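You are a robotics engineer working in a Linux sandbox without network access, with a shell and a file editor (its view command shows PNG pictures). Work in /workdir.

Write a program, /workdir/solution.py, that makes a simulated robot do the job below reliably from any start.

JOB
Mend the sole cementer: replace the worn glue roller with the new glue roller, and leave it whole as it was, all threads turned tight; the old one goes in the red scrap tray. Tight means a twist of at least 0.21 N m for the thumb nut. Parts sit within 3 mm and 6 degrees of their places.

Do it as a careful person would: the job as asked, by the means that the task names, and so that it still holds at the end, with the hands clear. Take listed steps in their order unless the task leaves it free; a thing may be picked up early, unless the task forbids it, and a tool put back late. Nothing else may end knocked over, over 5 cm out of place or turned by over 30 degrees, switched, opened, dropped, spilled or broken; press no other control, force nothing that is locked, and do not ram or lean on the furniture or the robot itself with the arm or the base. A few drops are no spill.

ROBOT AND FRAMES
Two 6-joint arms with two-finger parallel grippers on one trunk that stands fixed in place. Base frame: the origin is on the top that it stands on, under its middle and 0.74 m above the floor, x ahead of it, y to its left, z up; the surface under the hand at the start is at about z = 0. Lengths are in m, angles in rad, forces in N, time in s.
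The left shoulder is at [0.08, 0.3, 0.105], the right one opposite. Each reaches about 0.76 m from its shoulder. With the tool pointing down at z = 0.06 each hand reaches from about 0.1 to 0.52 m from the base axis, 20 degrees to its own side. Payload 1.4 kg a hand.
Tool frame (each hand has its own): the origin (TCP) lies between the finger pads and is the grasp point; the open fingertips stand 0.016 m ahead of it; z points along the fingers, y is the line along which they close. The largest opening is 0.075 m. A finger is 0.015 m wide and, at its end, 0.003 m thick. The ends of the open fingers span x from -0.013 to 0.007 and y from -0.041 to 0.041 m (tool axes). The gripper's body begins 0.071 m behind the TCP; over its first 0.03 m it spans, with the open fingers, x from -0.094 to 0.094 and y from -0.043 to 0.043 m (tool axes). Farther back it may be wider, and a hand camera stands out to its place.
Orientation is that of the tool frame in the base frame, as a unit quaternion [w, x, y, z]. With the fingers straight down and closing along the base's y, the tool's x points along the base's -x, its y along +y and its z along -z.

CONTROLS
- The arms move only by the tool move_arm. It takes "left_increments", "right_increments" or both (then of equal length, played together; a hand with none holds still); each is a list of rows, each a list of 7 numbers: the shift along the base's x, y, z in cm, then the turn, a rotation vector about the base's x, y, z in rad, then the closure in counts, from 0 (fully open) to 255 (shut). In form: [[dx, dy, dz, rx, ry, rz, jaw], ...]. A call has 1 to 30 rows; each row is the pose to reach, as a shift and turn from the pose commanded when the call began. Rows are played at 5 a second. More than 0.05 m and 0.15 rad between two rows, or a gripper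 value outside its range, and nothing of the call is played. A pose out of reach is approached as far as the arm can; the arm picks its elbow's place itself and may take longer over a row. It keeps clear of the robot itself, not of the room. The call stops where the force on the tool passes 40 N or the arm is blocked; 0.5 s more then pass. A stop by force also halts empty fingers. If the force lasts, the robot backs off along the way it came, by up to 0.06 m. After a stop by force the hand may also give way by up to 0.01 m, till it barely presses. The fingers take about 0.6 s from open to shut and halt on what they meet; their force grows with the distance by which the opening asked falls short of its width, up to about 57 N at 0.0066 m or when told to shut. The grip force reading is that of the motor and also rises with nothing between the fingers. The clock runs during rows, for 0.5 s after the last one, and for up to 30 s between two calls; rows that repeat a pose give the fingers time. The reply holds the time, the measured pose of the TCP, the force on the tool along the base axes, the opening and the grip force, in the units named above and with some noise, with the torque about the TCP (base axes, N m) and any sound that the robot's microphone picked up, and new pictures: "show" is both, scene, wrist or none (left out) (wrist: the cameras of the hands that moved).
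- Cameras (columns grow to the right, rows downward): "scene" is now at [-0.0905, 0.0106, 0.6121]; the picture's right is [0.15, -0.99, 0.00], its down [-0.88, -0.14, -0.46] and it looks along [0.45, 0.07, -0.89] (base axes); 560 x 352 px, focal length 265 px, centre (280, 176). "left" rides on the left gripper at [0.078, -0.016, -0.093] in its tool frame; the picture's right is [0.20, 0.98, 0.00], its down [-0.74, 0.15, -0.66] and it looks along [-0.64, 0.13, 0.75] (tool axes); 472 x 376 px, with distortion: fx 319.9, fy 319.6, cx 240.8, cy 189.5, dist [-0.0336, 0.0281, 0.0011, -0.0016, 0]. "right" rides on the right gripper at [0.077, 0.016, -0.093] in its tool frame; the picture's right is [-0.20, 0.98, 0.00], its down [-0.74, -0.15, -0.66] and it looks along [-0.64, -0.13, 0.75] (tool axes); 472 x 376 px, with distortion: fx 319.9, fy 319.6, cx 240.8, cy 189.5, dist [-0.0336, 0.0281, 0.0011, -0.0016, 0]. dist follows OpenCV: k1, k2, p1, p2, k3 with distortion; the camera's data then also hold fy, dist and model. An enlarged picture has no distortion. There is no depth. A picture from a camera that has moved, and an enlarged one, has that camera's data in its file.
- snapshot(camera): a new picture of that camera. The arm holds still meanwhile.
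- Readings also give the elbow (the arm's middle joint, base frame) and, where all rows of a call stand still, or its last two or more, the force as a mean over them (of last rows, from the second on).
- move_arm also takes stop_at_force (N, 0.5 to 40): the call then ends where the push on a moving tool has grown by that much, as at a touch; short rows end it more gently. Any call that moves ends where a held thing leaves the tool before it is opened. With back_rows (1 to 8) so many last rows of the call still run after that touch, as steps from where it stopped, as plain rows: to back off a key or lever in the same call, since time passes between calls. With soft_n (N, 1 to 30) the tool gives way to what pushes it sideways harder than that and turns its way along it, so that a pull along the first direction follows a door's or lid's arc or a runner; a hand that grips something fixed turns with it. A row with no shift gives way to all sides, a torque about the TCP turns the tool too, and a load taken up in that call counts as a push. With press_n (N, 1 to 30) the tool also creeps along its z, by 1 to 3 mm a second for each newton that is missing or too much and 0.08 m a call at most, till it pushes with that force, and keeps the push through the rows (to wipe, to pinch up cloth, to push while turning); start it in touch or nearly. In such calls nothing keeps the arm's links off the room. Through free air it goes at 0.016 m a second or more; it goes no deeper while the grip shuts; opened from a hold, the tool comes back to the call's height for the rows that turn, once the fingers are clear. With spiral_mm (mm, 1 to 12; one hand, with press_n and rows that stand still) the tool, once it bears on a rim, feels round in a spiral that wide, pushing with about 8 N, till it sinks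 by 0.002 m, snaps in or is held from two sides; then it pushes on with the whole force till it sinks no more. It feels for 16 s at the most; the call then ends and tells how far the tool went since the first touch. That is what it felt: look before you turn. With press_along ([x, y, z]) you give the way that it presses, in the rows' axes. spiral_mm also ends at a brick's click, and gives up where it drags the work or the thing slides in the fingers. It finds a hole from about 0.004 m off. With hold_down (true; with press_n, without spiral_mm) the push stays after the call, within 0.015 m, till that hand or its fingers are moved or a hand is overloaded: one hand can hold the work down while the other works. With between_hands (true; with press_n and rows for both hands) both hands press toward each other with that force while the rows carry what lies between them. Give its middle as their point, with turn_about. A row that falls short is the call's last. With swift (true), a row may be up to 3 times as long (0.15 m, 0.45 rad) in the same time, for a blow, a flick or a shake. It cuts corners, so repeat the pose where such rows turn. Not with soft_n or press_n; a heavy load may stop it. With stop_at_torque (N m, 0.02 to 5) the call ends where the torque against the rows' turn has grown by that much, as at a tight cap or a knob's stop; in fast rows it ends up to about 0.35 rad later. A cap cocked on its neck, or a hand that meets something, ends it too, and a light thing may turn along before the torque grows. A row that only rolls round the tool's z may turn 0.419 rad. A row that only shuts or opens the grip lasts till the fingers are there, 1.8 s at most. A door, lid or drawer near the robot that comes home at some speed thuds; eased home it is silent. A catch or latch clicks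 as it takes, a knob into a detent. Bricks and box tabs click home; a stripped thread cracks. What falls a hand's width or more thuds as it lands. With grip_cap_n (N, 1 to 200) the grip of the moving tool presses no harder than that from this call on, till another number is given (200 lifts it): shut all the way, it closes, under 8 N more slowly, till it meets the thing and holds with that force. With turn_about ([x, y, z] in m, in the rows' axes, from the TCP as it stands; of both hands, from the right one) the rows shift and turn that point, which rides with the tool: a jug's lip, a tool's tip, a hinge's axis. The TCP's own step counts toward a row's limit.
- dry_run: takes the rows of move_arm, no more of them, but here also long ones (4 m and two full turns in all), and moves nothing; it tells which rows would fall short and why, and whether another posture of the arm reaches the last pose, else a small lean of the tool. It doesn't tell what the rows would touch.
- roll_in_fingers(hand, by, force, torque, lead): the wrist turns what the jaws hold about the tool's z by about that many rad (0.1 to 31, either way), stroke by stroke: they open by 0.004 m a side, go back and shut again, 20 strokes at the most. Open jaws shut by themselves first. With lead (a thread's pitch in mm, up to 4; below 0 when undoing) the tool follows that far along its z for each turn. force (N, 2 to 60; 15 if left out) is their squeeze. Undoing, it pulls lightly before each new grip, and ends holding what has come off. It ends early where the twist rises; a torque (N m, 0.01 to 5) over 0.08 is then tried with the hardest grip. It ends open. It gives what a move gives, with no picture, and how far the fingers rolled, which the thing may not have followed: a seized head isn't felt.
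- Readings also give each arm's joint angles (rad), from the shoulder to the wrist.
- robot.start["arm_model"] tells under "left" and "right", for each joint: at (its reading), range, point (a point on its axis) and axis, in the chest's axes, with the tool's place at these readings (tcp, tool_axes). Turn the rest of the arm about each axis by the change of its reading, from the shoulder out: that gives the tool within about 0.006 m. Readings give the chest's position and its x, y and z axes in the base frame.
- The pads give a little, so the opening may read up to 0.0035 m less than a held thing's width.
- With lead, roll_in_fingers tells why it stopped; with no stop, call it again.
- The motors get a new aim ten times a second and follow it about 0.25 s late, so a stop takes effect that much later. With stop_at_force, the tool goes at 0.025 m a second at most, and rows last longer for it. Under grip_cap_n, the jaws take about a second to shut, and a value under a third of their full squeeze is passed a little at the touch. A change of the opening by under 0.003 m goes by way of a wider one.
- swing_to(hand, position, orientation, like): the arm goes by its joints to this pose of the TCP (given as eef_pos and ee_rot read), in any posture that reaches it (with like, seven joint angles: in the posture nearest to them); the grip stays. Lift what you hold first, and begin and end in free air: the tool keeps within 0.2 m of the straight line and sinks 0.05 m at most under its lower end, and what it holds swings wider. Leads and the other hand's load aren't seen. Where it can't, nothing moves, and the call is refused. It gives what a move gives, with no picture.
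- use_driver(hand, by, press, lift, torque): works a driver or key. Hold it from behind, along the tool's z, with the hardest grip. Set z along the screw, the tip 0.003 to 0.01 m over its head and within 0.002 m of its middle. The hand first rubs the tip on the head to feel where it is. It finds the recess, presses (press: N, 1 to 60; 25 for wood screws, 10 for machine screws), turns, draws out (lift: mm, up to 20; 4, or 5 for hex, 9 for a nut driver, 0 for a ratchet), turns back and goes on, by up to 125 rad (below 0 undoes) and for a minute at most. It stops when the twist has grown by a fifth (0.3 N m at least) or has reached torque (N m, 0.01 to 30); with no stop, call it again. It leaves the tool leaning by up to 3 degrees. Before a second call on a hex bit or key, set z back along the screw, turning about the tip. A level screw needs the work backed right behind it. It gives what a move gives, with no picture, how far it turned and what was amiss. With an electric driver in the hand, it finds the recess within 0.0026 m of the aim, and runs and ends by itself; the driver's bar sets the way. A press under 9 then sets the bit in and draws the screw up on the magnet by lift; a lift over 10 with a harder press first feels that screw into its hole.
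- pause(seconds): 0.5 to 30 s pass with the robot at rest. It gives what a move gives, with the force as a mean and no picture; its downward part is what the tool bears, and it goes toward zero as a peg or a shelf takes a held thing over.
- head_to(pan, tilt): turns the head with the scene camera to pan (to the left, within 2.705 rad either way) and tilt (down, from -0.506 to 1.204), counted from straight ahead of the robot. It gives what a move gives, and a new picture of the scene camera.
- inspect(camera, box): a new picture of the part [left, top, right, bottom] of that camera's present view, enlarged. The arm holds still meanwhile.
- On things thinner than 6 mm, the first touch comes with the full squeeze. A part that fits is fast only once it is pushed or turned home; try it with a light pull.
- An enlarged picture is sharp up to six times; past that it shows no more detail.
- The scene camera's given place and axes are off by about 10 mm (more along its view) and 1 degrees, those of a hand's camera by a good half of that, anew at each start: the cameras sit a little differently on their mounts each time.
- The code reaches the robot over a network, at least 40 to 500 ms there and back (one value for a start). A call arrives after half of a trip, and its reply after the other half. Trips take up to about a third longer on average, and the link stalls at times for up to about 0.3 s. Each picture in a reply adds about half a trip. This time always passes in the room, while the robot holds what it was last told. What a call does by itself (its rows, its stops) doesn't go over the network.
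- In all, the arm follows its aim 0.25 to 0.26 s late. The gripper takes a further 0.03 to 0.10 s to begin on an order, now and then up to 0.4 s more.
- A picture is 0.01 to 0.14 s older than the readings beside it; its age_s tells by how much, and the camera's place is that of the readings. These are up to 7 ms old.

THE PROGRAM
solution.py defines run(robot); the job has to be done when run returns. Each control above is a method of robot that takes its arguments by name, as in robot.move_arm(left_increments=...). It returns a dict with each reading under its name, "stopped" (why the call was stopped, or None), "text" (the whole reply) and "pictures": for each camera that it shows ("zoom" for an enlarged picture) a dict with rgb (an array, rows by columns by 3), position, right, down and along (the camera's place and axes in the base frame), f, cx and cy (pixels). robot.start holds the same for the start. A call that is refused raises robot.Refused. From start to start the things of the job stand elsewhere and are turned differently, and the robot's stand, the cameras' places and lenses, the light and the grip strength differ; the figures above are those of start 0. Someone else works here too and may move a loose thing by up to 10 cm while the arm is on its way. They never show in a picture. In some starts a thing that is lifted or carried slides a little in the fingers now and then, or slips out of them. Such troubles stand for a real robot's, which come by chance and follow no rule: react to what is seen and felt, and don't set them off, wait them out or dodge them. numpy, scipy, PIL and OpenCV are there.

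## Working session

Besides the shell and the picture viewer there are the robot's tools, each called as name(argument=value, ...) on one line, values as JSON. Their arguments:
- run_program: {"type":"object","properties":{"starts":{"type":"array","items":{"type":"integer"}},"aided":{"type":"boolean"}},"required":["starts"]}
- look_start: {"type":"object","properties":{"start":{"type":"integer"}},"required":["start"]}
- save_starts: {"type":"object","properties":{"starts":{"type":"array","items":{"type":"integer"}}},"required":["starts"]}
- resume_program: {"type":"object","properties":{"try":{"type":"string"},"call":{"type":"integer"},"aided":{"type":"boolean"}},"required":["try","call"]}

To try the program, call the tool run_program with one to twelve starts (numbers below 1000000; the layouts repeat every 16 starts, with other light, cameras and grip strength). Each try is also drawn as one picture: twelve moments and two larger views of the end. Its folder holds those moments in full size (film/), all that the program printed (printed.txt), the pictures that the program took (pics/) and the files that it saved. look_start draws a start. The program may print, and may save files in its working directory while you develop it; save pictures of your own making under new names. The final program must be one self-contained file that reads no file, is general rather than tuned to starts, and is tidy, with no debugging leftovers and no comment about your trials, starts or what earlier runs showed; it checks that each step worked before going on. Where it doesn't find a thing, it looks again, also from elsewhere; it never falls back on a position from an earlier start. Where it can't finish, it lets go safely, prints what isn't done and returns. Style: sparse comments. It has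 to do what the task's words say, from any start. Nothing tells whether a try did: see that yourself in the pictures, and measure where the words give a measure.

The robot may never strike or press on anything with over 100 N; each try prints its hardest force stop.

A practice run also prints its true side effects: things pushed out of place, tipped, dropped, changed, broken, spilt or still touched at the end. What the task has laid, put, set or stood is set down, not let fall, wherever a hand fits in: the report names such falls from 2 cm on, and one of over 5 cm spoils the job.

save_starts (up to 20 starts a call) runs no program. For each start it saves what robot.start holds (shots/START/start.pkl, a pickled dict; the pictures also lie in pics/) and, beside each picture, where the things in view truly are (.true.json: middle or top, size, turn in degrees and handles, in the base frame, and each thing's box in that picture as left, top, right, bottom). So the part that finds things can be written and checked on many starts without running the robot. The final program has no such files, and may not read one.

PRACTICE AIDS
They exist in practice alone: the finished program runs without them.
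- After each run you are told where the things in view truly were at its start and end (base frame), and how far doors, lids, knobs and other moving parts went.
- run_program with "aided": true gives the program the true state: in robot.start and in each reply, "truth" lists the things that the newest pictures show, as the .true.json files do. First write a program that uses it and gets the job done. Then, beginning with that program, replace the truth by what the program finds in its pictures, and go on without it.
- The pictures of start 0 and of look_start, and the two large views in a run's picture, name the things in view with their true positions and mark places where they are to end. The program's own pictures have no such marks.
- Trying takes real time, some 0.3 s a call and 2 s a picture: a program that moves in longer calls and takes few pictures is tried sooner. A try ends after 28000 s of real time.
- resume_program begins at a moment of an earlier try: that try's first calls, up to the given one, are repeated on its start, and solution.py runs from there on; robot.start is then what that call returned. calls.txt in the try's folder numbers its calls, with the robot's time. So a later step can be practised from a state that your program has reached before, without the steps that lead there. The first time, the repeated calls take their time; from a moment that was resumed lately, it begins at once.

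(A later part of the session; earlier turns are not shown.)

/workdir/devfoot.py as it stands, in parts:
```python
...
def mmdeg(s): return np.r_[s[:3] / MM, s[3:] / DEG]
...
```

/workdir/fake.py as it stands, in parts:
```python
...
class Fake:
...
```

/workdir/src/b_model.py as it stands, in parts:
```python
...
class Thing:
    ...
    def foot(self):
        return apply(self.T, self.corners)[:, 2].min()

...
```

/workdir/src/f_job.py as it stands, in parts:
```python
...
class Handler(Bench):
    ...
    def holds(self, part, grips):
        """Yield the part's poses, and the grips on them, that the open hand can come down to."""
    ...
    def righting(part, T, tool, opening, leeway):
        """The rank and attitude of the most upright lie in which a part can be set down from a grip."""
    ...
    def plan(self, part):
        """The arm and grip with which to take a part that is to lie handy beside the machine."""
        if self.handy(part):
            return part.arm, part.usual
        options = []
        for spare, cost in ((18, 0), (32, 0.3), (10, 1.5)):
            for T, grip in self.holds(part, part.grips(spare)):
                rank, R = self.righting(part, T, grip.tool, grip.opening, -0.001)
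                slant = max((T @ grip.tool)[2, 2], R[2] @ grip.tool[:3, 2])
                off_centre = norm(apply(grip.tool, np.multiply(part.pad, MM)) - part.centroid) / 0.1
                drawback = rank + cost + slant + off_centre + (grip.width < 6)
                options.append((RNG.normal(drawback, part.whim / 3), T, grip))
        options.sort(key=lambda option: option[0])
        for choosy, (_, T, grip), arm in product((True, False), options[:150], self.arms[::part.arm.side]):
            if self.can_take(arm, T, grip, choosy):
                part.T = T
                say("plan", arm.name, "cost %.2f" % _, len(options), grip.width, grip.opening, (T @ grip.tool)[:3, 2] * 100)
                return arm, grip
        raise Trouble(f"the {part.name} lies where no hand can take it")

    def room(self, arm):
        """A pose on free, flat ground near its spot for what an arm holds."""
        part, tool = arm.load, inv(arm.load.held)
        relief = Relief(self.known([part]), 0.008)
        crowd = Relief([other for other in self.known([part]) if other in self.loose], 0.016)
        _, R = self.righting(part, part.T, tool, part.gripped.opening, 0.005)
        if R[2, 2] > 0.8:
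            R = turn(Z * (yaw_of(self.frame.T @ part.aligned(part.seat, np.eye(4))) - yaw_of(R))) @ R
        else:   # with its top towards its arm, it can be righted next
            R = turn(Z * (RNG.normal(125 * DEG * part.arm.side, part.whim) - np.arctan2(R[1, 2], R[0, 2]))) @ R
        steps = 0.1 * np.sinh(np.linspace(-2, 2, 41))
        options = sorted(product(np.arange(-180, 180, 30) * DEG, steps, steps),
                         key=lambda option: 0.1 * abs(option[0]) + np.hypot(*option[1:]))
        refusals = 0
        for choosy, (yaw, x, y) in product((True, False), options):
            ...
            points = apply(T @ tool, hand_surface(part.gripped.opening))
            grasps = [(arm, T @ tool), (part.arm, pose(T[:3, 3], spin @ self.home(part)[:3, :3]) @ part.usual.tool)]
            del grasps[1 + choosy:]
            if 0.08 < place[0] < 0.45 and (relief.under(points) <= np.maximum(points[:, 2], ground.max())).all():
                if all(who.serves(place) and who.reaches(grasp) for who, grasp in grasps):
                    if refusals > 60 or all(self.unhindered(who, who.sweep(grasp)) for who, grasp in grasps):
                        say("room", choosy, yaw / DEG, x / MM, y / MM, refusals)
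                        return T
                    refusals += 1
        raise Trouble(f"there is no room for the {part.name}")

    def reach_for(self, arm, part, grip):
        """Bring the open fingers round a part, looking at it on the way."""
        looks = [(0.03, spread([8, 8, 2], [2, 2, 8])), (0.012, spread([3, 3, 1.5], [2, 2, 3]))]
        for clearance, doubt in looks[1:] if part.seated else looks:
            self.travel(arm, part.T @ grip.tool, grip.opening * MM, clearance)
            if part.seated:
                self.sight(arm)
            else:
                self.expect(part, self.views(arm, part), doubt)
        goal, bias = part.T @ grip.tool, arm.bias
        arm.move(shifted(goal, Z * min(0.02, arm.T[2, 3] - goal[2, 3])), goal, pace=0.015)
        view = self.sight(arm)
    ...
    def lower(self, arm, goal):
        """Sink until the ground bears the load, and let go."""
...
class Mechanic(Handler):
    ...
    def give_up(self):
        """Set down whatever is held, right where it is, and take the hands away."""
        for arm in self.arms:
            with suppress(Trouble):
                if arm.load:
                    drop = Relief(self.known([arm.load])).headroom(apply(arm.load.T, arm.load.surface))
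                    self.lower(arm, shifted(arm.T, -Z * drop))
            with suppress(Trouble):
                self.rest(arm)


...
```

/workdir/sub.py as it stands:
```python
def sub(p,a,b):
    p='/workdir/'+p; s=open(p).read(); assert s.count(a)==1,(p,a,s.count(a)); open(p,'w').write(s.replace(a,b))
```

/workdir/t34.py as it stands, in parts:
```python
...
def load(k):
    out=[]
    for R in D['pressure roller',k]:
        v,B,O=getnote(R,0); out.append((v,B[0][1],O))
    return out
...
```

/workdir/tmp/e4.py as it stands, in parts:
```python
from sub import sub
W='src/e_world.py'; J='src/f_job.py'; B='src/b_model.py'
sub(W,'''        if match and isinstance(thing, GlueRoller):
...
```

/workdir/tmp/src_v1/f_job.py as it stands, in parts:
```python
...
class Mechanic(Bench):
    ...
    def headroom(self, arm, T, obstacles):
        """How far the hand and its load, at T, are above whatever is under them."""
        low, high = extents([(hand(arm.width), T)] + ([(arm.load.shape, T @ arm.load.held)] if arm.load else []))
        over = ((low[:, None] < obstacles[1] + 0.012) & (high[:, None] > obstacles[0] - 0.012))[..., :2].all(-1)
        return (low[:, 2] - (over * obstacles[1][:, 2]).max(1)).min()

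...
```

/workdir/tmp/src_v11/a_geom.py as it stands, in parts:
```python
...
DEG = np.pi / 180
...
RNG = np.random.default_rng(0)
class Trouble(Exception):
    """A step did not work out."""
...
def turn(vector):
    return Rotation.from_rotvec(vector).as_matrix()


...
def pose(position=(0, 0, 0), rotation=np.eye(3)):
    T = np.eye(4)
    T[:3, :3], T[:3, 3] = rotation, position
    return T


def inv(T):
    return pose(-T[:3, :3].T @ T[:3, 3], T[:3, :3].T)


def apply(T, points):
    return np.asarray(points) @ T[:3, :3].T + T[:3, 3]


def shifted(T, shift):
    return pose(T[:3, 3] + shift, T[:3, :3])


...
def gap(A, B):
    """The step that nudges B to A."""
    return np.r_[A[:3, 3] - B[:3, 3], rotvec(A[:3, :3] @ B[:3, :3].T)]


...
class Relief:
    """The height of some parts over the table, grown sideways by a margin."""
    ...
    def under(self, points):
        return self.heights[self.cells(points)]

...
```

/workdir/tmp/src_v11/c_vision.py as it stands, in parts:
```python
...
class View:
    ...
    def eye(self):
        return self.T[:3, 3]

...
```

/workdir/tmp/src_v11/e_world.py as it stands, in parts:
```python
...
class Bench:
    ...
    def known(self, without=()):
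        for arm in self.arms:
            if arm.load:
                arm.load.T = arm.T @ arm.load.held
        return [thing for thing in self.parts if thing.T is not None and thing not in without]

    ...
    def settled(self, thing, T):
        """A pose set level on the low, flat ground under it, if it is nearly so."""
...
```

```bash
cd /workdir && cat src/b_model.py && cat fake.py && grep -n -E "\-\-\-\-\-|TROUBLE|plan|room|SIM|Not fin" tmp/f2.txt | tail -50
```

```text
# ---------------------------------------------------------------- the things, in mm

COLOURS = dict(wood=(140, 98, 58), green=(62, 112, 82), plate=(190, 187, 182), black=(38, 37, 36),
               steel=(135, 130, 125), brass=(130, 82, 18), blue=(58, 92, 118), orange=(225, 95, 28),
               worn=(105, 85, 55), beech=(165, 120, 70), red=(180, 40, 32), paper=(200, 190, 172), hole=(6, 6, 6))

# The machine's origin is on the table under the rollers' middle; y runs along them to the motor.
FRAME = [Box("green", (-60, 135), (-105, 145), (0, 12), bevel=2.5),
         Box("plate", (-57, -39), (-50, 50), (12, 12.3)),
         Box("blue", (15.5, 56), (89, 136), (12, 58.7), bevel=3),
         Rod("blue", 0, (56, 111), 20, (113.3, 36.3)),
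         Box("steel", (-34, 34), (-58, 58), (12, 25), bevel=3, traced=False),
         *[Rod("steel", 2, (12, 14.5), 4.6, (x, y)) for x in (-48.8, 124) for y in (-93.7, 133.8)],
         *[Box("green", (i * 12.5, i * 36), (j * 60, j * 72), (12, 118)) for i in SIDES for j in SIDES],
         *[Box("green", (i * 8.5, i * 12.5), (j * 60, j * 72), (12, 64)) for i in SIDES for j in SIDES],
         *[Box("green", (-8.5, 8.5), (j * 60, j * 72), (12, 44)) for j in SIDES],
         *[Rod("plate", 2, (118, 136.6), 3.9, (24 * j, 66 * j)) for j in SIDES]]
PLATE = [Box("plate", (-36, 36), (-82, 82), (-14, -6)), Box("black", (-7, 7), (-25, 25), (-8, 14), bevel=3)]
NUT = [Rod("black", 2, (-2.5, 7.5), 14.8), Rod("black", 2, (-7.5, -2.5), 9), Rod("hole", 2, (-7.6, 7.6), 4.3)]
BLOCK = [Box("brass", (-26, 26), (-31, -25.3), (-30, -11.3)),
         Box("brass", (-11.6, 11.6), (-25.3, -11), (-30, -8.3)),
         Box("brass", (-16.8, 16.8), (-11, -7.8), (-30, -13.3)),
         Box("brass", (-1.5, 1.5), (-7.8, 18.5), (-30, -20.5)),
         Box("brass", (-1.5, 1.5), (18.5, 31), (-30, 30))]
PRESSURE_ROLLER = [Rod("plate", 1, (-50, 50), 17), Rod("plate", 1, (-58, 58), 15), Rod("plate", 1, (-75, 75), 12),
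                   *[Rod("worn", 1, (j * y, j * (y + 0.1)), radius, traced=False)   # its faces mirror the table
                     for j in SIDES for y, radius in ((50, 16.9), (58, 14.9), (75, 11.9))]]
TRAY = [Box("red", (-52, 52), (-107, 107), (0, 4), traced=False),
        *[Box("red", (i * 52, i * 55), (-110, 110), (0, 35), bevel=1) for i in SIDES],
        *[Box("red", (-55, 55), (j * 107, j * 110), (0, 35), bevel=1) for j in SIDES]]
CRADLE = [Box("beech", (-24, 24), (-85, 85), (0, 8), traced=False),
          *[Box("beech", (-13, 13), (j * 64, j * 69), (5, 22), traced=False) for j in SIDES],
          *[Box("beech", (i * 13, i * 20), (j * 60, j * 71), (5, 37), traced=False) for i in SIDES for j in SIDES]]
LEAFLET = [Box("paper", (-163, 140), (-210, 210), (-1, 0)), Box("green", (-133, -66), (-190, -103), (0, 0.3))]
STAND = [Rod("black", 2, (0, 95), 52),
         *[Box("black", (24, 96), (j * 200, j * 400), (0, 12)) for j in SIDES],
         *[Rod("black", 2, (0, 160), 50, (60, j * 300)) for j in SIDES]]


def glue_roller(colour):
    return [Rod(colour, 1, (-50, 50), 22), Rod("steel", 1, (-58.5, 58.5), 11), Rod("steel", 1, (-75, 75), 8),
            Rod("brass", 1, (75, 83), 10.3)]


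# A finger's silhouette as the hand camera sees it, in tool axes with y from the pad outward.
FINGER = np.array([(-52.8, 2.0, -37), (-34.3, 1.0, -15), (-20.8, 0.2, 1), (-12.4, -0.1, 9), (-5.5, -0.4, 15),
                   (5.6, -0.7, 14.7), (5.6, 1.0, 14.7), (6.5, 2.0, 13), (5.0, 4.7, 5), (5.0, 6.3, -5),
                   (5.4, 7.8, -13), (5.2, 11.4, -21), (5.2, 17.2, -35)])


def fingers(width, points=FINGER):
    return [(points + [0, width / 2 / MM, 0]) * [1, side, 1] for side in SIDES]


def hand(width, hollow=True):
    """Boxes round the fingers, the gripper's body and the camera; width in mm."""
    boxes = [Box("black", (-98, 9), (-max(width / 2 + 30, 45), max(width / 2 + 30, 45)), (-150, -60)),
             Box("black", (60, 95), (-32, 32), (-122, -82))]
    levels = [16, 13, 9, 5, 0, -6, -13, -21, -29, -37, -45, -52, -56, -60]
    for front, back in zip(levels, levels[1:]):
        length = np.interp(back, (-60, -52, -37, -15, 1, 9, 16), (98, 75, 53, 34, 21, 13, 5))
        thick = np.interp(back, (-60, -35, -13, 5, 16), (28, 17.5, 8, 4.7, 2))
        boxes += [Box("black", (-length, 7), (j * width / 2 * hollow, j * (width / 2 + thick)), (front, back))
                  for j in SIDES]
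    return boxes


@lru_cache(maxsize=None)
def hand_surface(width, hollow=True):
    return np.vstack([box.surface(0.006) for box in hand(width, hollow)])


@lru_cache(maxsize=None)
def hand_corners(width):
    return np.vstack([box.corners() for box in hand(width)])


def hand_down(heading, lean):
    """Tool axes with the camera facing along heading and the fingers leaning that way too."""
    return turn(Z * heading) @ turn(-Y * lean) @ np.diag([-1.0, 1.0, -1.0])


# The tool's pose in a part's frame, the part's thickness between the pads and their opening round it in mm.
Grip = namedtuple("Grip", "tool width opening")


class Thing:
    """Something on the bench, at the pose T once it has been found."""

    axis = None         # the axis that it is round about
    twofold = False     # whether it looks the same after a half turn
    lies = (-Z,)        # its directions that can point down at rest, by their distance from upright
    wobble = 1.5        # by how many degrees it may be off these
    heave = 4           # by how many mm it may seem to be off the ground
    riders = ()         # the parts that sit in it when it is looked for
    proof = 0.42        # the least rating at which it counts as found

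    def __init__(self, name, shape, marks=(), **traits):
        """marks are its patches of colour: name, middle and size in mm."""
        self.name, self.shape, self.marks = name, shape, marks
        self.corners = np.vstack([solid.corners() for solid in shape])
        self.surface = np.vstack([solid.surface(0.003) for solid in shape])
        self.sample = RNG.permutation(self.surface)[:300]
        self.T = self.last = None
        self.seated = False
        self.tries = []
        vars(self).update(traits)

    def attitudes(self):
        """Its directions that may point down, each with a weight."""
        return [(0.93 if rank else 1.0, down) for rank, down in enumerate(self.lies)]

    def credit(self, T):
        """The weight of a pose: less for each time that the thing could not be taken from there."""
        misses = [norm(apply(self.aligned(T, S) - S, self.corners)).max() < 0.012 for S in self.tries]
        return 0.9 ** sum(misses)

    def bodies(self, T):
        return [(self.shape, T)] + [(shape, T @ seat) for shape, seat in self.riders]

    def lose(self):
        self.T, self.last, self.seated = None, self.last if self.T is None else self.T, False

    def foot(self):
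        return apply(self.T, self.corners)[:, 2].min()

    def resting(self, T, floor=0.0):
        return shifted(T, Z * (floor - apply(T, self.corners)[:, 2].min()))

    def aligned(self, T, like):
        """T spun about the thing's own axis to come nearest to another pose."""
        if self.axis is None:
            return T
        return pose(T[:3, 3], swing(like[:3, :3] @ self.axis, T[:3, :3] @ self.axis) @ like[:3, :3])

    def way_round(self, T, view):
        """T or its reverse, for a thing whose ends can only be told apart by colour."""
        return T

    def spins(self, T):
        if self.axis is None:
            return [T]
        return [spun(T, self.axis * degrees * DEG) for degrees in sorted(range(-165, 181, 15), key=abs)]


class Part(Thing):
    """A part that an arm takes from its seat in the machine's frame to a spot beside it, and back."""

    pinches = ()        # where it can be held: point, closing direction and thickness; the usual one first
    pad = (-4, 0, 8)    # the point of the tool that goes there
    lean = 20           # of the hand in the usual grip, in degrees
    gates = ()          # heights above its seat at which it enters something narrow
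    creep = 3           # by how many mm it is taken to shift in the fingers
    weight, wobble = 0.0, 5

    def __init__(self, name, shape, marks, arm, seat, spot, side=None):
        super().__init__(name, shape, marks)
        self.arm, self.seat, self.spot = arm, seat, np.array(spot) * MM
        self.centroid = np.mean([solid.centre for solid in shape[:3]], axis=0)
        self.usual = self.grip(self.pinches[0], side or arm.side, self.lean)
        self.held = self.gripped = None
        self.handled = 0
        self.detours = Counter()    # how often each part was handled while this one was due

    @property
    def whim(self):
        """How much to vary the way that it is handled, once that has been done often."""
        return 0.3 * np.clip(self.handled - 3, 0, 5)

    def attitudes(self):
        axes = [X] if self.axis is not None else [X, Y]
        return super().attitudes() + [(0.9, turn(axis * side * degrees * DEG) @ -Z)
                                      for degrees, axis, side in product((17, 34, 51, 68), axes, SIDES)]

    def grip(self, pinch, side, lean, spare=18):
        point, across, width = pinch
        R = swing(X, across) @ hand_down(-side * np.pi / 2, lean * DEG)
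        return Grip(pose((point - R @ self.pad) * MM, R), width, min(width + spare, 75))

    def grips(self, spare):
        return [self.grip(*choice, spare) for choice in product(self.pinches, SIDES, range(-180, 180, 4))]

    def judge(self, misfit):
        self.seated = norm(misfit[:3]) < 0.0025 and norm(misfit[3:]) < 4.5 * DEG


class Nut(Part):
    axis, lies = Z, (-Z, Y, -Y, Z)
    pinches = [((0, 0, z), X, 29.5) for z in (1, 3, -2)]
    pad, lean, gates, creep = (0, 0, 11), 10, (0.011,), 1
    PITCH, THREAD = 1.25 * MM, 7.5 * MM
    slack, tight, wrench = 0.0, False, None

    def __init__(self, arm, spot):
        seat = pose((0.024 * arm.side, 0.066 * arm.side, 0.1335))
        super().__init__("thumb nut", NUT, [("black", (0, 0, 2), 28)], arm, seat, spot)

    def judge(self, misfit):
        """A nut counts as seated anywhere on its stud; slack is how far up."""
        self.seated = norm(misfit[:2]) < 0.003 and -0.003 < misfit[2] < 0.009 and norm(misfit[3:]) < 10 * DEG
        self.slack = np.clip(misfit[2], 0, self.THREAD)
        self.tight = self.tight and self.seated and self.slack < 0.0025


class Plate(Part):
    twofold = True
    pinches = [((0, y, 4), X, 14) for y in (0, 14, -14)]
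    pad, lean, gates, weight = (-3, 0, 10), 10, (0.019,), 2.0

    def __init__(self, arm, spot):
        super().__init__("bridge plate", PLATE, [("plate", (0, 0, -8), 100)], arm, pose(Z * 0.132), spot)


class Block(Part):
    lies = unit(np.array([-Z, -Y, (0, -0.64, 0.77), (0.92, 0.4, 0), (-0.92, 0.4, 0)]))
    pinches = [*[((0, 25, z), X, 3) for z in (13, 24, -8)], *[((0, y, -17), X, 52) for y in (-16, -28)],
               *[((x, -19.4, -14), Y, 23) for x in (17, -17)], *[((x, -17, -19), Z, 22) for x in (12, -12)]]
    pad, gates, weight = (-3, 0, 3), (0.054,), 1.2

    def __init__(self, arm, spot):
        seat = pose((0, 0.084 * arm.side, 0.094), np.diag([arm.side, arm.side, 1]))
        super().__init__("gap block", BLOCK, [("brass", (0, -18, -17), 35)], arm, seat, spot, side=1)


class PressureRoller(Part):
    axis, twofold = Y, True
    pinches = [((0, y, 0), X, 34) for y in (0, 15, -15, 30, -30)]
    gates, weight = (0.028,), 4.3

    def __init__(self, arm, spot):
        super().__init__("pressure roller", PRESSURE_ROLLER, [("steel", (0, 0, 0), 60)], arm, pose(Z * 0.098), spot)


class GlueRoller(Part):
    axis = Y
    pinches = [((0, y, 0), X, 44) for y in (0, 15, -15, 30, -30)]
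    gates, weight = (0.074, 0.020), 3.9

    def __init__(self, state, arm, spot):
        marks = dict(new=[("orange", (0, 0, 0), 68)],
                     worn=[("brass", (0, 79, 0), 14), ("steel", (0, -63, 0), 19), ("steel", (0, 63, 0), 19)])
        shape = glue_roller("orange" if state == "new" else "worn")
        super().__init__(f"{state} glue roller", shape, marks[state], arm, pose(Z * 0.052), spot)

    def way_round(self, T, view):
        brass, gear = view.mask("brass"), self.shape[-1].surface(0.003)
        here, there = (view.lookup(brass, view.project(apply(T, gear * (1, side, 1)))).mean() for side in SIDES)
        return spun(T, Z * np.pi) if there > here + 0.15 else T
# crude kinematic stand-in for logic tests:  python3 fake.py START [drop spec ...]
from dev import *
import json,traceback
np.set_printoptions(precision=1,suppress=True,linewidth=200)
def note(kind,name,match,T=None,*a):
    if kind not in('sight','watch') or match<.5: print('  ',kind,name,'%.2f'%match,mmdeg(gap(T,np.eye(4))) if T is not None else '')
def render(T,f,c,size,bodies):
    W,H=size; v=View.__new__(View); v.T=T; v.f=f; v.centre=np.array(c)-.5
    S=2; px=np.stack(np.meshgrid((np.arange(W*S)+.5)/S-.5,(np.arange(H*S)+.5)/S-.5),-1)
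    img=np.tile(np.float32(COLOURS['wood']),(H*S,W*S,1)); dep=np.full((H*S,W*S),9.)
    for sh,B in bodies:
        for s in sh:
            P=apply(B,s.corners()); z=apply(inv(T),P)[:,2]
            if z.max()<.01: continue
            p=v.project(P)*S; lo=np.clip(p.min(0)-4,0,[W*S,H*S]).astype(int); hi=np.clip(p.max(0)+6,0,[W*S,H*S]).astype(int)
            if (hi<=lo).any(): continue
            sl=np.s_[lo[1]:hi[1],lo[0]:hi[0]]; r=v.rays(px[sl].reshape(-1,2))
            d,n=s.hit((v.eye-B[:3,3])@B[:3,:3],r@B[:3,:3]); d=d.reshape(dep[sl].shape); n=(n@B[:3,:3].T).reshape(*d.shape,3)
            m=d<dep[sl]; dep[sl][m]=d[m]; img[sl][m]=np.float32(COLOURS[s.colour])*(0.8+.25*(n[m]@unit(np.array([-.3,.4,1]))))[:,None]
    img=cv2.resize(img,size,interpolation=cv2.INTER_AREA)
    return v,img
class Fake:
    class Refused(Exception): pass
    def __init__(s,k):
        s.start=pickle.load(open(f'shots/{k}/start.pkl','rb')); s.w=w=Mechanic(s); s.n=0
        tr={t['name']:t for t in json.load(open(f'shots/{k}/pics/000_scene.true.json'))['things']}
        w.frame.T=M0
        for p in (w.worn,*w.upper): p.T=w.home(p)
        w.cradle.T=pose((.269,-.206,0)); w.new.T=pose((.269,-.206,.03))
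        t=tr['scrap tray']; w.tray.T=pose((*t['centre'][:2],0),turn(Z*(t['yaw']+90)*DEG))
        t=tr['leaflet']; w.leaflet.T=pose(t['centre'],turn(Z*(t['yaw']+90)*DEG)@turn(-Y*54*DEG))
        s.turns={n:0. for n in w.nuts}; s.cmd={a:a.read_pose() for a in w.arms}; s.at=dict(s.cmd); s.wd={a:.075 for a in w.arms}; s.hold={a:None for a in w.arms}
        s.head=View(s.start['pictures']['scene']).read
        s.mount={a:inv(a.read_pose())@View(s.start['pictures'][a.name]).read for a in w.arms}
        s.hook=lambda s,a:None; s.tz={a:0 for a in w.arms}
    def pic(s,T,f,c,size,arm=None):
        v,img=render(T,f,c,size,[(p.shape,p.T) for p in s.w.parts])
        if arm:
            for pts in fingers(s.wd[arm]): cv2.fillPoly(img,[np.int32(v.project(apply(s.at[arm],pts*MM))*16)],(30,30,30),cv2.LINE_AA,4)
        img=np.clip(img+np.random.normal(0,2,img.shape),0,255).astype(np.uint8); s.last=img
        return dict(rgb=img,position=T[:3,3],right=T[:3,0],down=T[:3,1],along=T[:3,2],f=f,cx=c[0],cy=c[1])
    def reply(s,stopped=None,text='',**pics):
        r=dict(stopped=stopped,text=text,pictures=pics); s.n+=1
        for a in s.w.arms:
            T=s.at[a]; r[a.name+'_eef_pos']=T[:3,3]; r[a.name+'_ee_rot']=np.roll(Rotation.from_matrix(T[:3,:3]).as_quat(),1)
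            r[a.name+'_width']=s.wd[a]; r[a.name+'_joint angles']=np.insert(a.q,2,0); r[a.name+'_ft_torque']=[0,0,s.tz[a]]
        return r
    def head_to(s,pan,tilt):
        R=turn(Z*pan)@turn(Y*tilt)@np.array([-Y,-Z,X]).T; s.head=pose(s.head[:3,3],R)
        return s.reply(scene=s.pic(s.head,265,(280,176),(560,352)))
    def inspect(s,camera,box):
        k=560/(box[2]-box[0]); return s.reply(zoom=s.pic(s.head,265*k,((280-box[0])*k,(176-box[1])*k),(560,352)))
    def dry_run(s,**k): return dict(stopped=None,text='every row is in reach')
    def snapshot(s,camera):
        a=s.w.arms[camera=='right']; return s.reply(**{camera:s.pic(s.at[a]@s.mount[a],320,(240,189),(472,376),a)})
    def move_arm(s,left_increments=None,right_increments=None,**o):
        w=s.w; a=w.arms[left_increments is None]; rows=np.array(left_increments or right_increments); assert 0<len(rows)<=30,len(rows)
        c0=s.cmd[a]; stop=None; text=''; jaw=.075*(1-rows[-1,6]/255); p=s.hold[a]
        if p and jaw>s.wd[a]:
            s.hold[a]=None
            if not(p in s.turns and s.turns[p]<6):
                m=w.misfit(p)
                if norm(m[:2])<.004 and p not in s.turns: p.T=p.aligned(w.home(p),p.T)
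                else:
                    down=min(p.lies,key=lambda l:p.T[2,:3]@l); T0=p.T
                    if p in s.turns and abs(p.T[2,2])<.5: down=unit(-p.T[2,:3]*[1,1,0])
                    p.T=pose(p.T[:3,3],swing(p.T[:3,:3]@down,-Z)@p.T[:3,:3]); p.T=shifted(p.T,-Z*Relief(w.known([p])).headroom(apply(p.T,p.surface)))
                    print('      SIM released',p.name,'moved',mmdeg(gap(p.T,T0)),'at',p.T[:3,3]/MM,'down',down)
            p=None
        if not p:
            s.wd[a]=jaw
            if jaw==0:
                for q in w.loose[1:]:
                    L=apply(inv(s.at[a])@q.T,q.surface); m=(L[:,0]>-.013)&(L[:,0]<.006)&(abs(L[:,1])<.037)&(abs(L[:,2]-.005)<.01)
                    if m.any() and not(p and q.T[2,3]<p.T[2,3]):
                        s.wd[a]=np.ptp(L[m,1])-.0003; s.hold[a]=p=q; q.held=inv(s.at[a])@q.T
                        if q not in s.turns or s.turns[q]>=6: print('      SIM grip',q.name,'off %.1f'%((L[m,1].max()+L[m,1].min())/2/MM))
        rel=Relief([t for t in w.known([p])],0)
        for r in rows:
            T=s.cmd[a]=nudged(c0,r[:6]*[.01,.01,.01,1,1,1]); s.tz[a]=0
            aim=a.solve(T,a.q); T=a.forward(aim-np.clip(aim-a.q,-a.STICTION,a.STICTION))[0]
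            if p:
                N=T@p.held; H=w.home(p); near=norm((N-H)[:2,3])<.005
                if p in s.turns and near and (s.turns[p]<6 or N[2,3]<H[2,3]+.0076):
                    d=yaw_of(N@inv(p.T))/2/np.pi; s.turns[p]=min(s.turns[p]+d,6); s.tz[a]=max(0,-s.turns[p])*360*.025
                    T=shifted(T,H[:3,3]+Z*s.turns[p]*.00125-N[:3,3])
                    if o.get('stop_at_torque') and s.tz[a]>.12: stop='torque'
                elif near: T=shifted(T,Z*max(0,H[2,3]-N[2,3]))
                else:
                    h=rel.headroom(apply(N,p.surface))
                    if h<-.009: print('      SIM load hits',p.name,h)
                    T=shifted(T,Z*max(0,-h))
                p.T=T@p.held
            h=rel.headroom(apply(T,hand_surface(round(s.wd[a]/MM))))
            if h<-.001: print('      SIM hand hits %.1f'%(h/MM),T[:3,3]/MM)
            a.q=a.solve(T,a.q)
            if (a.q<a.limits[:,0]).any() or (a.q>a.limits[:,1]).any(): print('      SIM out of reach',a.q,T[:3,3]/MM)
            s.at[a]=T
            if p and s.hook(s,a): s.hold[a]=None; s.wd[a]=0; stop='left the tool'
            if stop: s.cmd[a]=T; break
        return s.reply(stop,text)
def staged(b,r):
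    for k in r: yield k
import dev; dev.note=note; dev.staged=staged
def dropper(specs):
    # spec: (index in loose, min z, position, rotvec deg)
    def hook(s,a):
        p=s.hold[a]
        for sp in specs:
            if s.w.loose[sp[0]] is p and norm((p.T-s.w.home(p))[:2,3])>.03:
                specs.remove(sp); p.T=pose(np.r_[np.array(sp[1])*MM,.3],turn(Z*sp[3]*DEG)@swing(unit(np.array(sp[2],float)),-Z)); p.T=shifted(p.T,-Z*Relief(s.w.known([p])).headroom(apply(p.T,p.surface))); print('      SIM DROP',p.name,p.T[:3,3]/MM); return True
    return hook
if __name__=='__main__':
    r=Fake(sys.argv[1]); r.hook=dropper([eval(x) for x in sys.argv[2:]]); t=time.time(); run(r); print('calls',r.n,'time',time.time()-t)
19:----- park thumb nut
41:room True 0.0 0.0 0.0 0
45:      SIM released thumb nut moved [ 0.   0.  -0.   0.3 -0.1  0. ] at [345.3 -74.5   7.6] down [-0. -0. -1.]
52:----- park thumb nut
74:room True 0.0 10.016675001984412 0.0 0
76:      SIM DROP thumb nut [280.   80.   19.6]
77:TROUBLE the thumb nut slipped out of the fingers
84:----- park bridge plate
86:      SIM grip bridge plate off 0.3
92:room True 0.0 88.81059821876235 0.0 0
96:      SIM released bridge plate moved [ 0.   0.  -0.4  0.1 -0.4 -0. ] at [363.9  66.5  14. ] down [-0. -0. -1.]
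105:----- park pressure roller
107:      SIM grip pressure roller off -0.2
109:      SIM load hits pressure roller -0.0162539440847492
115:room True 0.0 0.0 0.0 0
119:      SIM released pressure roller moved [ 0.   0.  -0.1 -0.1  0.1  0. ] at [ 175.4 -164.3   17. ] down [-0. -0. -1.]
121:      SIM hand hits -2.4 [ 166.4 -179.6   38.2]
130:----- park gap block
132:      SIM grip gap block off 0.7
141:room True 0.0 0.0 88.81059821876235 0
145:      SIM released gap block moved [ 0.   0.  -0.1  0.2  0.3  0. ] at [348.1 197.8  30. ] down [-0. -0. -1.]
156:----- park gap block
158:      SIM grip gap block off -0.1
161:      SIM load hits gap block -0.028913298227219095
162:      SIM load hits gap block -0.019270815203894787
169:room True 0.0 0.0 0.0 0
171:      SIM DROP gap block [ 215.  -120.    48.1]
172:TROUBLE the gap block slipped out of the fingers
183:----- park gap block
184:plan left cost 3.21 165 52 70 [  9.7 -26.9 -95.8]
193:      SIM grip gap block off 0.2
198:room False 150.0 -237.556795320023 75.85837018395337 0
202:      SIM released gap block moved [ 0.   0.   0.   0.1 -0.1  0. ] at [109.9 -89.   31. ] down [-0. -1. -0.]
214:----- park gap block
215:plan left cost 0.81 399 3 21 [-69.6 -32.2 -64.2]
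224:      SIM grip gap block off -0.3
229:TROUBLE there is no room for the gap block
232:TROUBLE there is no room for the gap block
235:TROUBLE there is no room for the gap block
238:TROUBLE there is no room for the gap block
241:TROUBLE there is no room for the gap block
243:      SIM released gap block moved [ 0.   0.  -0.4  1.   0.2 -0. ] at [110.6 -92.4  31. ] down [-0. -1. -0.]
248:Not finished: there is no room for the gap block. Not in place or not tight: worn glue roller, new glue roller, gap block, gap block, pressure roller, bridge plate, thumb nut, thumb nut.grep: warning: stray \ before -
grep: warning: stray \ before -
grep: warning: stray \ before -
grep: warning: stray \ before -
```

```bash
cd /workdir && cp -r src tmp/src_v12a && python3 - <<'EOF'
from sub import sub
f='src/f_job.py'
sub(f,'''                options.append((RNG.normal(drawback, part.whim / 3), T, grip))
        options.sort(key=lambda option: option[0])
        for choosy, (_, T, grip), arm in product((True, False), options[:150], self.arms[::part.arm.side]):
''','''                options += [(RNG.normal(drawback + 0.5 * (arm is not part.arm), part.whim / 3), arm, T, grip)
                            for arm in self.arms]
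        options.sort(key=lambda option: option[0])
        for choosy, (_, arm, T, grip) in product((True, False), options[:400]):
''')
sub(f,'''    def room(self, arm):
        """A pose on free, flat ground near its spot for what an arm holds."""
        part, tool = arm.load, inv(arm.load.held)
''','''    def places(self, arm, R):
        """Yield poses on free, flat ground near its spot for what an arm holds, lying as in the attitude R."""
        part, tool = arm.load, inv(arm.load.held)
''')
sub(f,'''        _, R = self.righting(part, part.T, tool, part.gripped.opening, 0.005)
        if R[2, 2] > 0.8:''','''        if R[2, 2] > 0.8:''')
sub(f,'''                        return T
                    refusals += 1
        raise Trouble(f"there is no room for the {part.name}")
''','''                        yield T
                    refusals += 1

    def beneath(self, part):
        """The pose in which a held part would rest right below where it is."""
        drop = Relief(self.known([part])).headroom(apply(part.T, part.surface))
        return shifted(part.T, -Z * drop)

    def room(self, arm):
        """Where to set down what an arm holds: righted if it can be, else as it lay."""
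        part = arm.load
        _, righted = self.righting(part, part.T, inv(part.held), part.gripped.opening, 0.005)
        return next((T for R in (righted, part.T[:3, :3]) for T in self.places(arm, R)), self.beneath(part))
''')
sub(f,'''                    drop = Relief(self.known([arm.load])).headroom(apply(arm.load.T, arm.load.surface))
                    self.lower(arm, shifted(arm.T, -Z * drop))
''','''                    self.lower(arm, self.beneath(arm.load) @ inv(arm.load.held))
''')
EOF
cat dev.py | head -30; cat drop.py; cat build.sh
export OMP_NUM_THREADS=1
(timeout 560 python3 fake.py 5 "(3,(215,-120),(0,-0.64,0.77),200)" "(7,(280,80),(0,0,-1),0)" > tmp/f2.txt 2>&1 &
 timeout 560 python3 fake.py 9 "(4,(250,170),(0.92,0.4,0),60)" "(5,(300,-30),(0,0,-1),40)" > tmp/f3.txt 2>&1 & wait)
for f in tmp/f2.txt tmp/f3.txt; do echo == $f; grep -E -e "-----|TROUBLE|plan|room|SIM (DROP|hand|out)|Not fin|replaced|calls|Error" $f | tail -70; done
```

```text
import glob,pickle,sys,time
for _f in sorted(glob.glob('/workdir/src/*.py')): exec(compile(open(_f).read(),_f,'exec'))
np.set_printoptions(precision=2,suppress=True,linewidth=200)
M0=pose([.175,.07,0])
def whole(m):
    F,P,N,B=m
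    return [(F,M0),(P,shifted(M0,[0,0,.132])),(N,shifted(M0,[.024,.066,.1335])),(N,shifted(M0,[-.024,-.066,.1335])),(B,shifted(M0,[0,.084,.094])),(B,M0@pose([0,-.084,.094],turn(Z*np.pi)))]
def draw(view,bodies,others=(),sc=2,gam=0.75,label=''):
    im=cv2.resize((255*(np.clip(view.rgb,0,255)/255)**gam).astype(np.uint8)[...,::-1],None,fx=sc,fy=sc,interpolation=cv2.INTER_CUBIC)
    cs,_=cv2.findContours(cv2.resize(view.hidden,None,fx=sc,fy=sc),cv2.RETR_LIST,cv2.CHAIN_APPROX_SIMPLE); cv2.drawContours(im,cs,-1,(255,0,255),1)
    t=Trace(view,bodies,others); o,c=t.measure(3)
    for p,oo,cc in zip(t.pixels,o,c):
        cv2.circle(im,tuple(int(round(x*16)) for x in (p+.5)*sc-.5),16,(0,255,0) if abs(oo)<1.5 and cc>.4 else (0,0,255),-1,cv2.LINE_AA,4)
    cv2.putText(im,label,(3,14),0,0.5,(0,255,255),1)
    return im
def mont(ims,nc,out='tmp/a.png'):
    H=max(i.shape[0] for i in ims); W=max(i.shape[1] for i in ims); nr=(len(ims)+nc-1)//nc
    M=np.zeros((nr*H,nc*W,3),np.uint8)
    for k,im in enumerate(ims): M[k//nc*H:k//nc*H+im.shape[0],k%nc*W:k%nc*W+im.shape[1]]=im
    cv2.imwrite(out,M)
def tcp(r,h):
    q=r[h+'_ee_rot']; return pose(r[h+'_eef_pos'],Rotation.from_quat([*q[1:],q[0]]).as_matrix())
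def mmdeg(s): return np.r_[s[:3]/MM,s[3:]/DEG]
def fk2(m,q):
    T=pose([0,0,.105]); ax=[];pt=[]
    for a,p,q0,qq in zip(m['axis'],m['point'],m['at'],q):
        a=np.array(a,float);p=np.array(p)
        if not a.any(): continue
        a=unit(a); ax.append(T[:3,:3]@a); pt.append(apply(T,p)); R=turn(a*(qq-q0)); T=T@pose(p-R@p,R)
    T=T@pose(m['tcp'],turn(rotvec(np.array(m['tool_axes']).T))); ax=np.array(ax);pt=np.array(pt)

# ---- dev: emulated slip-outs
DROPS = dict(n=2, carries=range(14), count=-1, last=None, went=0)
def inject(spy, k):
    b = TRUTH.get('b')
    if not b: return
    D = DROPS
    if 'plan' not in D:
        rng = np.random.default_rng(int(spy.start['pictures']['scene']['rgb'].astype(int).sum()))
        D['plan'] = {int(c): rng.uniform(0.01, 0.42) for c in rng.choice(list(D['carries']), D['n'], replace=False)}; say('DROPPLAN', D['plan']); D['seen'] = []
    key = [x for x in k if x.endswith('increments')][0]; arm = b.arms[key.startswith('right')]
    if not arm.load: return
    tag = (id(arm.load), b.new.seated)
    if tag not in D['seen']: D['seen'].append(tag); D['went'] = 0
    c = D['seen'].index(tag)
    if c not in D['plan']: return
    rows = np.array(k[key]); went = D['went'] + np.cumsum(norm(np.diff(np.r_[np.zeros((1, 3)), rows[:, :3]], axis=0))) / 100; D['went'] = went[-1]
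    if went[-1] < D['plan'][c]: return
    i = int(np.argmax(went >= D['plan'].pop(c))); w = arm.width
    jaw = float(255 * (1 - min(w + 0.008, .075) / .075)); still = rows[i, :6].tolist()
    r = spy.move_arm(**{key: rows[:i + 1].tolist()})
    cmd = nudged(arm.forward(arm.aim)[0], rows[i, :6] * [.01, .01, .01, 1, 1, 1]); b.link.readings.update(r)
    back = (gap(arm.read_pose(), cmd) * [100, 100, 100, 1, 1, 1]).tolist()
    spy.move_arm(**{key: [[0.] * 6 + [jaw]] * 3})
    r = dict(spy.move_arm(**{key: [back + [255.]] * 5})); r['stopped'] = 'the held thing left the tool'
    say('DROP', c, arm.load.name, 'from', apply(pose([.175, .07, 0]) @ inv(b.frame.T), (nudged(arm.read_pose(), arm.error(arm.solve(arm.read_pose(), arm.q))) @ arm.load.held)[:3, 3]) / MM, 'width', r[arm.name + '_width'])
    return r
#!/bin/bash
cd /workdir; cat src/*.py $1 devfoot.py > solution.py; python3 -m py_compile solution.py
== tmp/f2.txt
----- park thumb nut
room True 0.0 0.0 0.0 0
----- park thumb nut
room True 0.0 10.016675001984412 0.0 0
      SIM DROP thumb nut [280.   80.   19.6]
TROUBLE the thumb nut slipped out of the fingers
----- park bridge plate
room True 0.0 88.81059821876235 0.0 0
----- park pressure roller
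room True 0.0 0.0 0.0 0
      SIM hand hits -2.5 [ 166.4 -179.6   38.2]
----- park gap block
room True 0.0 0.0 88.81059821876235 0
----- park gap block
room True 0.0 0.0 0.0 0
      SIM DROP gap block [ 215.  -120.    48.1]
TROUBLE the gap block slipped out of the fingers
----- park gap block
plan right cost 4.76 294 3 21 [  2.7  -7.8 -99.7]
room True -119.99999999999999 0.0 0.0 0
----- park gap block
plan right cost 0.76 1048 3 21 [ 30.2 -65.3 -69.5]
room True 0.0 0.0 0.0 0
----- scrap worn glue roller
----- fit new glue roller
----- fit gap block
----- fit gap block
----- fit pressure roller
----- fit bridge plate
----- fit thumb nut
----- fit thumb nut
The glue roller is replaced, both thumb nuts are tight and the worn roller lies in the scrap tray.
calls 808 time 203.6008951663971
== tmp/f3.txt
----- park thumb nut
room True 0.0 0.0 0.0 0
----- park thumb nut
room True 0.0 10.016675001984412 0.0 0
----- park bridge plate
room True 0.0 0.0 0.0 0
----- park pressure roller
room True 0.0 0.0 0.0 0
      SIM DROP pressure roller [300. -30.  37.]
TROUBLE the pressure roller slipped out of the fingers
----- park thumb nut
plan right cost -0.98 688 29.5 47.5 [   0.   -0. -100.]
      SIM hand hits -10.9 [345.6 -74.2  20.3]
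      SIM hand hits -10.9 [345.6 -74.2  20.3]
TROUBLE the fingers miss the thumb nut
      SIM hand hits -46.4 [345.6 -74.2  20.3]
      SIM hand hits -46.4 [345.6 -74.2  20.3]
      SIM hand hits -23.8 [345.6 -74.2  42.9]
      SIM hand hits -1.1 [345.6 -74.2  65.5]
----- park thumb nut
plan right cost -0.90 2272 29.5 47.5 [ -3.2   8.  -99.6]
TROUBLE the thumb nut is not where it was
----- park gap block
room True 0.0 10.016675001984412 0.0 0
      SIM DROP gap block [250.  170.   72.4]
TROUBLE the gap block slipped out of the fingers
----- park gap block
plan left cost 0.76 332 23 55 [ 24.  -64.9 -72.2]
room True 0.0 -150.94613554121727 -212.92794550948173 0
----- park gap block
plan left cost 0.55 324 3 21 [  -0.1   -0.1 -100. ]
room True 0.0 10.016675001984412 0.0 0
----- park gap block
room True 0.0 0.0 0.0 0
----- park thumb nut
plan right cost -0.95 2112 29.5 47.5 [ -0.1  12.4 -99.2]
TROUBLE the thumb nut is not where it was
----- scrap worn glue roller
----- park thumb nut
plan right cost -1.15 2244 29.5 61.5 [-20.9 -16.5 -96.4]
      SIM out of reach [ 0.7  0.8  1.   1.6  1.5 -0.5] [343.3 -78.8  63.4]
      SIM hand hits -9.9 [343.3 -78.8  53.4]
      SIM out of reach [ 0.7  0.8  1.1  1.6  1.5 -0.5] [343.3 -78.8  53.4]
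      SIM hand hits -19.9 [343.4 -78.8  43.4]
      SIM hand hits -19.9 [344.1 -78.2  43.4]
TROUBLE the fingers miss the thumb nut
      SIM hand hits -18.5 [344.1 -78.2  43.4]
      SIM hand hits -18.5 [344.1 -78.2  43.4]
TROUBLE the thumb nut is nowhere to be seen
TROUBLE the thumb nut is nowhere to be seen
TROUBLE the thumb nut is nowhere to be seen
----- park thumb nut
TROUBLE the thumb nut lies where no hand can take it
```

```bash
cd /workdir && grep -n "SIM DROP pressure" tmp/f3.txt; sed -n '/SIM DROP pressure/,+45p' tmp/f3.txt; grep -n "SIM released" tmp/f3.txt | head
```

```text
119:      SIM DROP pressure roller [300. -30.  37.]
      SIM DROP pressure roller [300. -30.  37.]
TROUBLE the pressure roller slipped out of the fingers
travel right top 181 end 170
   recall pressure roller 0.27 [190.9  65.7 107.1   0.1   0.    0.1]
   find pressure roller odd=1.0 0.85 [301.4 -30.4  35.4  -0.3  -0.1  39.9]
   measure scrap tray n=56 0.87 [ 0.1 -0.   0.  -0.  -0.1 -0. ]
   measure new glue roller n=127 0.83 [ 0.2 -0.   0.  -0.   0.   0. ]
   measure bridge plate n=102 0.87 [ 0.1 -0.  -0.   0.   0.1  0. ]
   measure thumb nut n=47 0.83 [ 0.1 -0.   0.  -0.  -0.  -0. ]
   measure thumb nut n=6 0.51 [ 0.1 -0.1  0.  -0.   0.  -0. ]
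----- park thumb nut
plan right cost -0.98 688 29.5 47.5 [   0.   -0. -100.]
travel right top 170 end 95
   sight right n=0 w=3 sd=10.9 0.12 [-0. -0. -0.  0.  0.  0.]
   measure thumb nut n=7 0.61 [ 0.1 -0.   0.  -0.  -0.  -0. ]
travel right top 95 end 77
   sight right n=0 w=3 sd=11.0 0.12 [-0. -0. -0.  0.  0.  0.]
   measure thumb nut n=9 0.66 [ 0.1 -0.   0.  -0.  -0.  -0. ]
   sight right n=0 w=3 sd=12.1 0.12 [-0. -0. -0.  0.  0.  0.]
   measure thumb nut n=9 0.52 [-0.1 -0.  -0.  -0.   0.  -0. ]
      SIM grip pressure roller off -3.5
      SIM hand hits -10.9 [345.6 -74.2  20.3]
      SIM hand hits -10.9 [345.6 -74.2  20.3]
seized thumb nut 0.010643130851726492 0.1
TROUBLE the fingers miss the thumb nut
      SIM released pressure roller moved [ 0.  0. -0.  0.  0.  0.] at [300. -30.  37.] down [-0. -0. -1.]
      SIM hand hits -46.4 [345.6 -74.2  20.3]
      SIM hand hits -46.4 [345.6 -74.2  20.3]
travel right top 170 end 170
      SIM hand hits -23.8 [345.6 -74.2  42.9]
      SIM hand hits -1.1 [345.6 -74.2  65.5]
   recall thumb nut 0.11 [345.7 -74.7   7.7   0.2  -0.2  45. ]
   recall thumb nut 0.10 [345.6 -74.7   7.7  -0.1   0.   45. ]
   recall thumb nut 0.09 [345.5 -74.5   7.6  -0.1   0.   45. ]
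travel right top 170 end 170
travel right top 170 end 170
   recall thumb nut 0.38 [345.3 -74.6   7.5  -0.   -0.   45. ]
   find thumb nut odd=1.7 0.12 [ 328.   -90.1   48.3   17.2  -94.1 -136.6]
travel right top 170 end 170
travel right top 170 end 170
   recall thumb nut 0.48 [345.3 -74.6   7.5  -0.   -0.   45. ]
   find thumb nut odd=1.2 0.25 [320.1 -93.9  41.7 -34.7   6.1 -22.9]
travel left top 170 end 170
travel left top 170 end 170
   recall thumb nut 0.02 [345.7 -74.3   7.6  -0.   -0.   45. ]
travel right top 170 end 170
45:      SIM released thumb nut moved [ 0.   0.  -0.   0.2  0.  -0. ] at [345.4 -74.3   7.6] down [-0. -0. -1.]
78:      SIM released thumb nut moved [ 0.   0.  -0.  -0.7  0.2  0. ] at [354.6  19.5   7.6] down [-0. -0. -1.]
98:      SIM released bridge plate moved [ 0.   0.  -0.3  0.1 -0.4 -0. ] at [275.4  66.8  26. ] down [-0. -0. -1.]
144:      SIM released pressure roller moved [ 0.  0. -0.  0.  0.  0.] at [300. -30.  37.] down [-0. -0. -1.]
300:      SIM released gap block moved [ 0.   0.  -2.1  4.4 -9.  -0. ] at [ 196.9 -104.1   30. ] down [-0. -0. -1.]
353:      SIM released gap block moved [ 0.   0.  -0.1  0.1  0.2 -0. ] at [357.2 109.6  30. ] down [-0. -0. -1.]
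418:      SIM released gap block moved [ 0.   0.  -0.2 -0.3  0.6  0. ] at [ 348.6 -163.8   30. ] down [-0. -0. -1.]
540:      SIM released worn glue roller moved [ 0.   0.  -0.1 -0.1  0.1  0. ] at [231.6 400.7  26. ] down [-0. -0. -1.]
607:      SIM released pressure roller moved [ 0.  0. -0.  0.  0.  0.] at [300. -30.  37.] down [-0. -0. -1.]
```

```bash
cd /workdir && sed -n '/^class Relief/,/^class /p' src/a_geom.py | head -50; cat > t51.py <<'EOF'
from fake import *
r=Fake(9); w=r.w
w.nuts[0].T=pose((.3546,.0195,.0076)); w.nuts[1].T=pose((.3454,-.0743,.0076)); w.upper[3].T=pose((.2754,.0668,.026))
p=w.upper[2]; T=pose((.3014,-.0304,.0354),turn(np.array([-.3,-.1,39.9])*DEG)); p.T=T
print(mmdeg(gap(w.settled(p,T),np.eye(4))), np.median(Relief(w.known([p])).under(apply(T,p.sample))), p.foot())
EOF
OMP_NUM_THREADS=1 python3 t51.py
```

```text
class Relief:
    """The height of some parts over the table, grown sideways by a margin."""

    CELL, CORNER, SIZE = 0.002, (-0.3, -0.7), np.array([550, 700])

    def __init__(self, parts, margin=CELL):
        heights = np.zeros(self.SIZE, np.float32)
        for part in parts:
            points = apply(part.T, part.surface)
            np.maximum.at(heights, self.cells(points), points[:, 2].astype(np.float32))
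        size = 2 * round(margin / self.CELL) + 1
        self.heights = cv2.dilate(heights, cv2.getStructuringElement(cv2.MORPH_ELLIPSE, (size, size)))

    def cells(self, points):
        index = np.clip(np.rint((points[..., :2] - self.CORNER) / self.CELL), 0, self.SIZE - 1).astype(int)
        return index[..., 0], index[..., 1]

    def under(self, points):
        return self.heights[self.cells(points)]

    def headroom(self, points):
        return (points[..., 2] - self.under(points)).min(-1)

[301.4 -30.4  32.1  -0.    0.   39.9] 0.0151 0.01812992619113709
```

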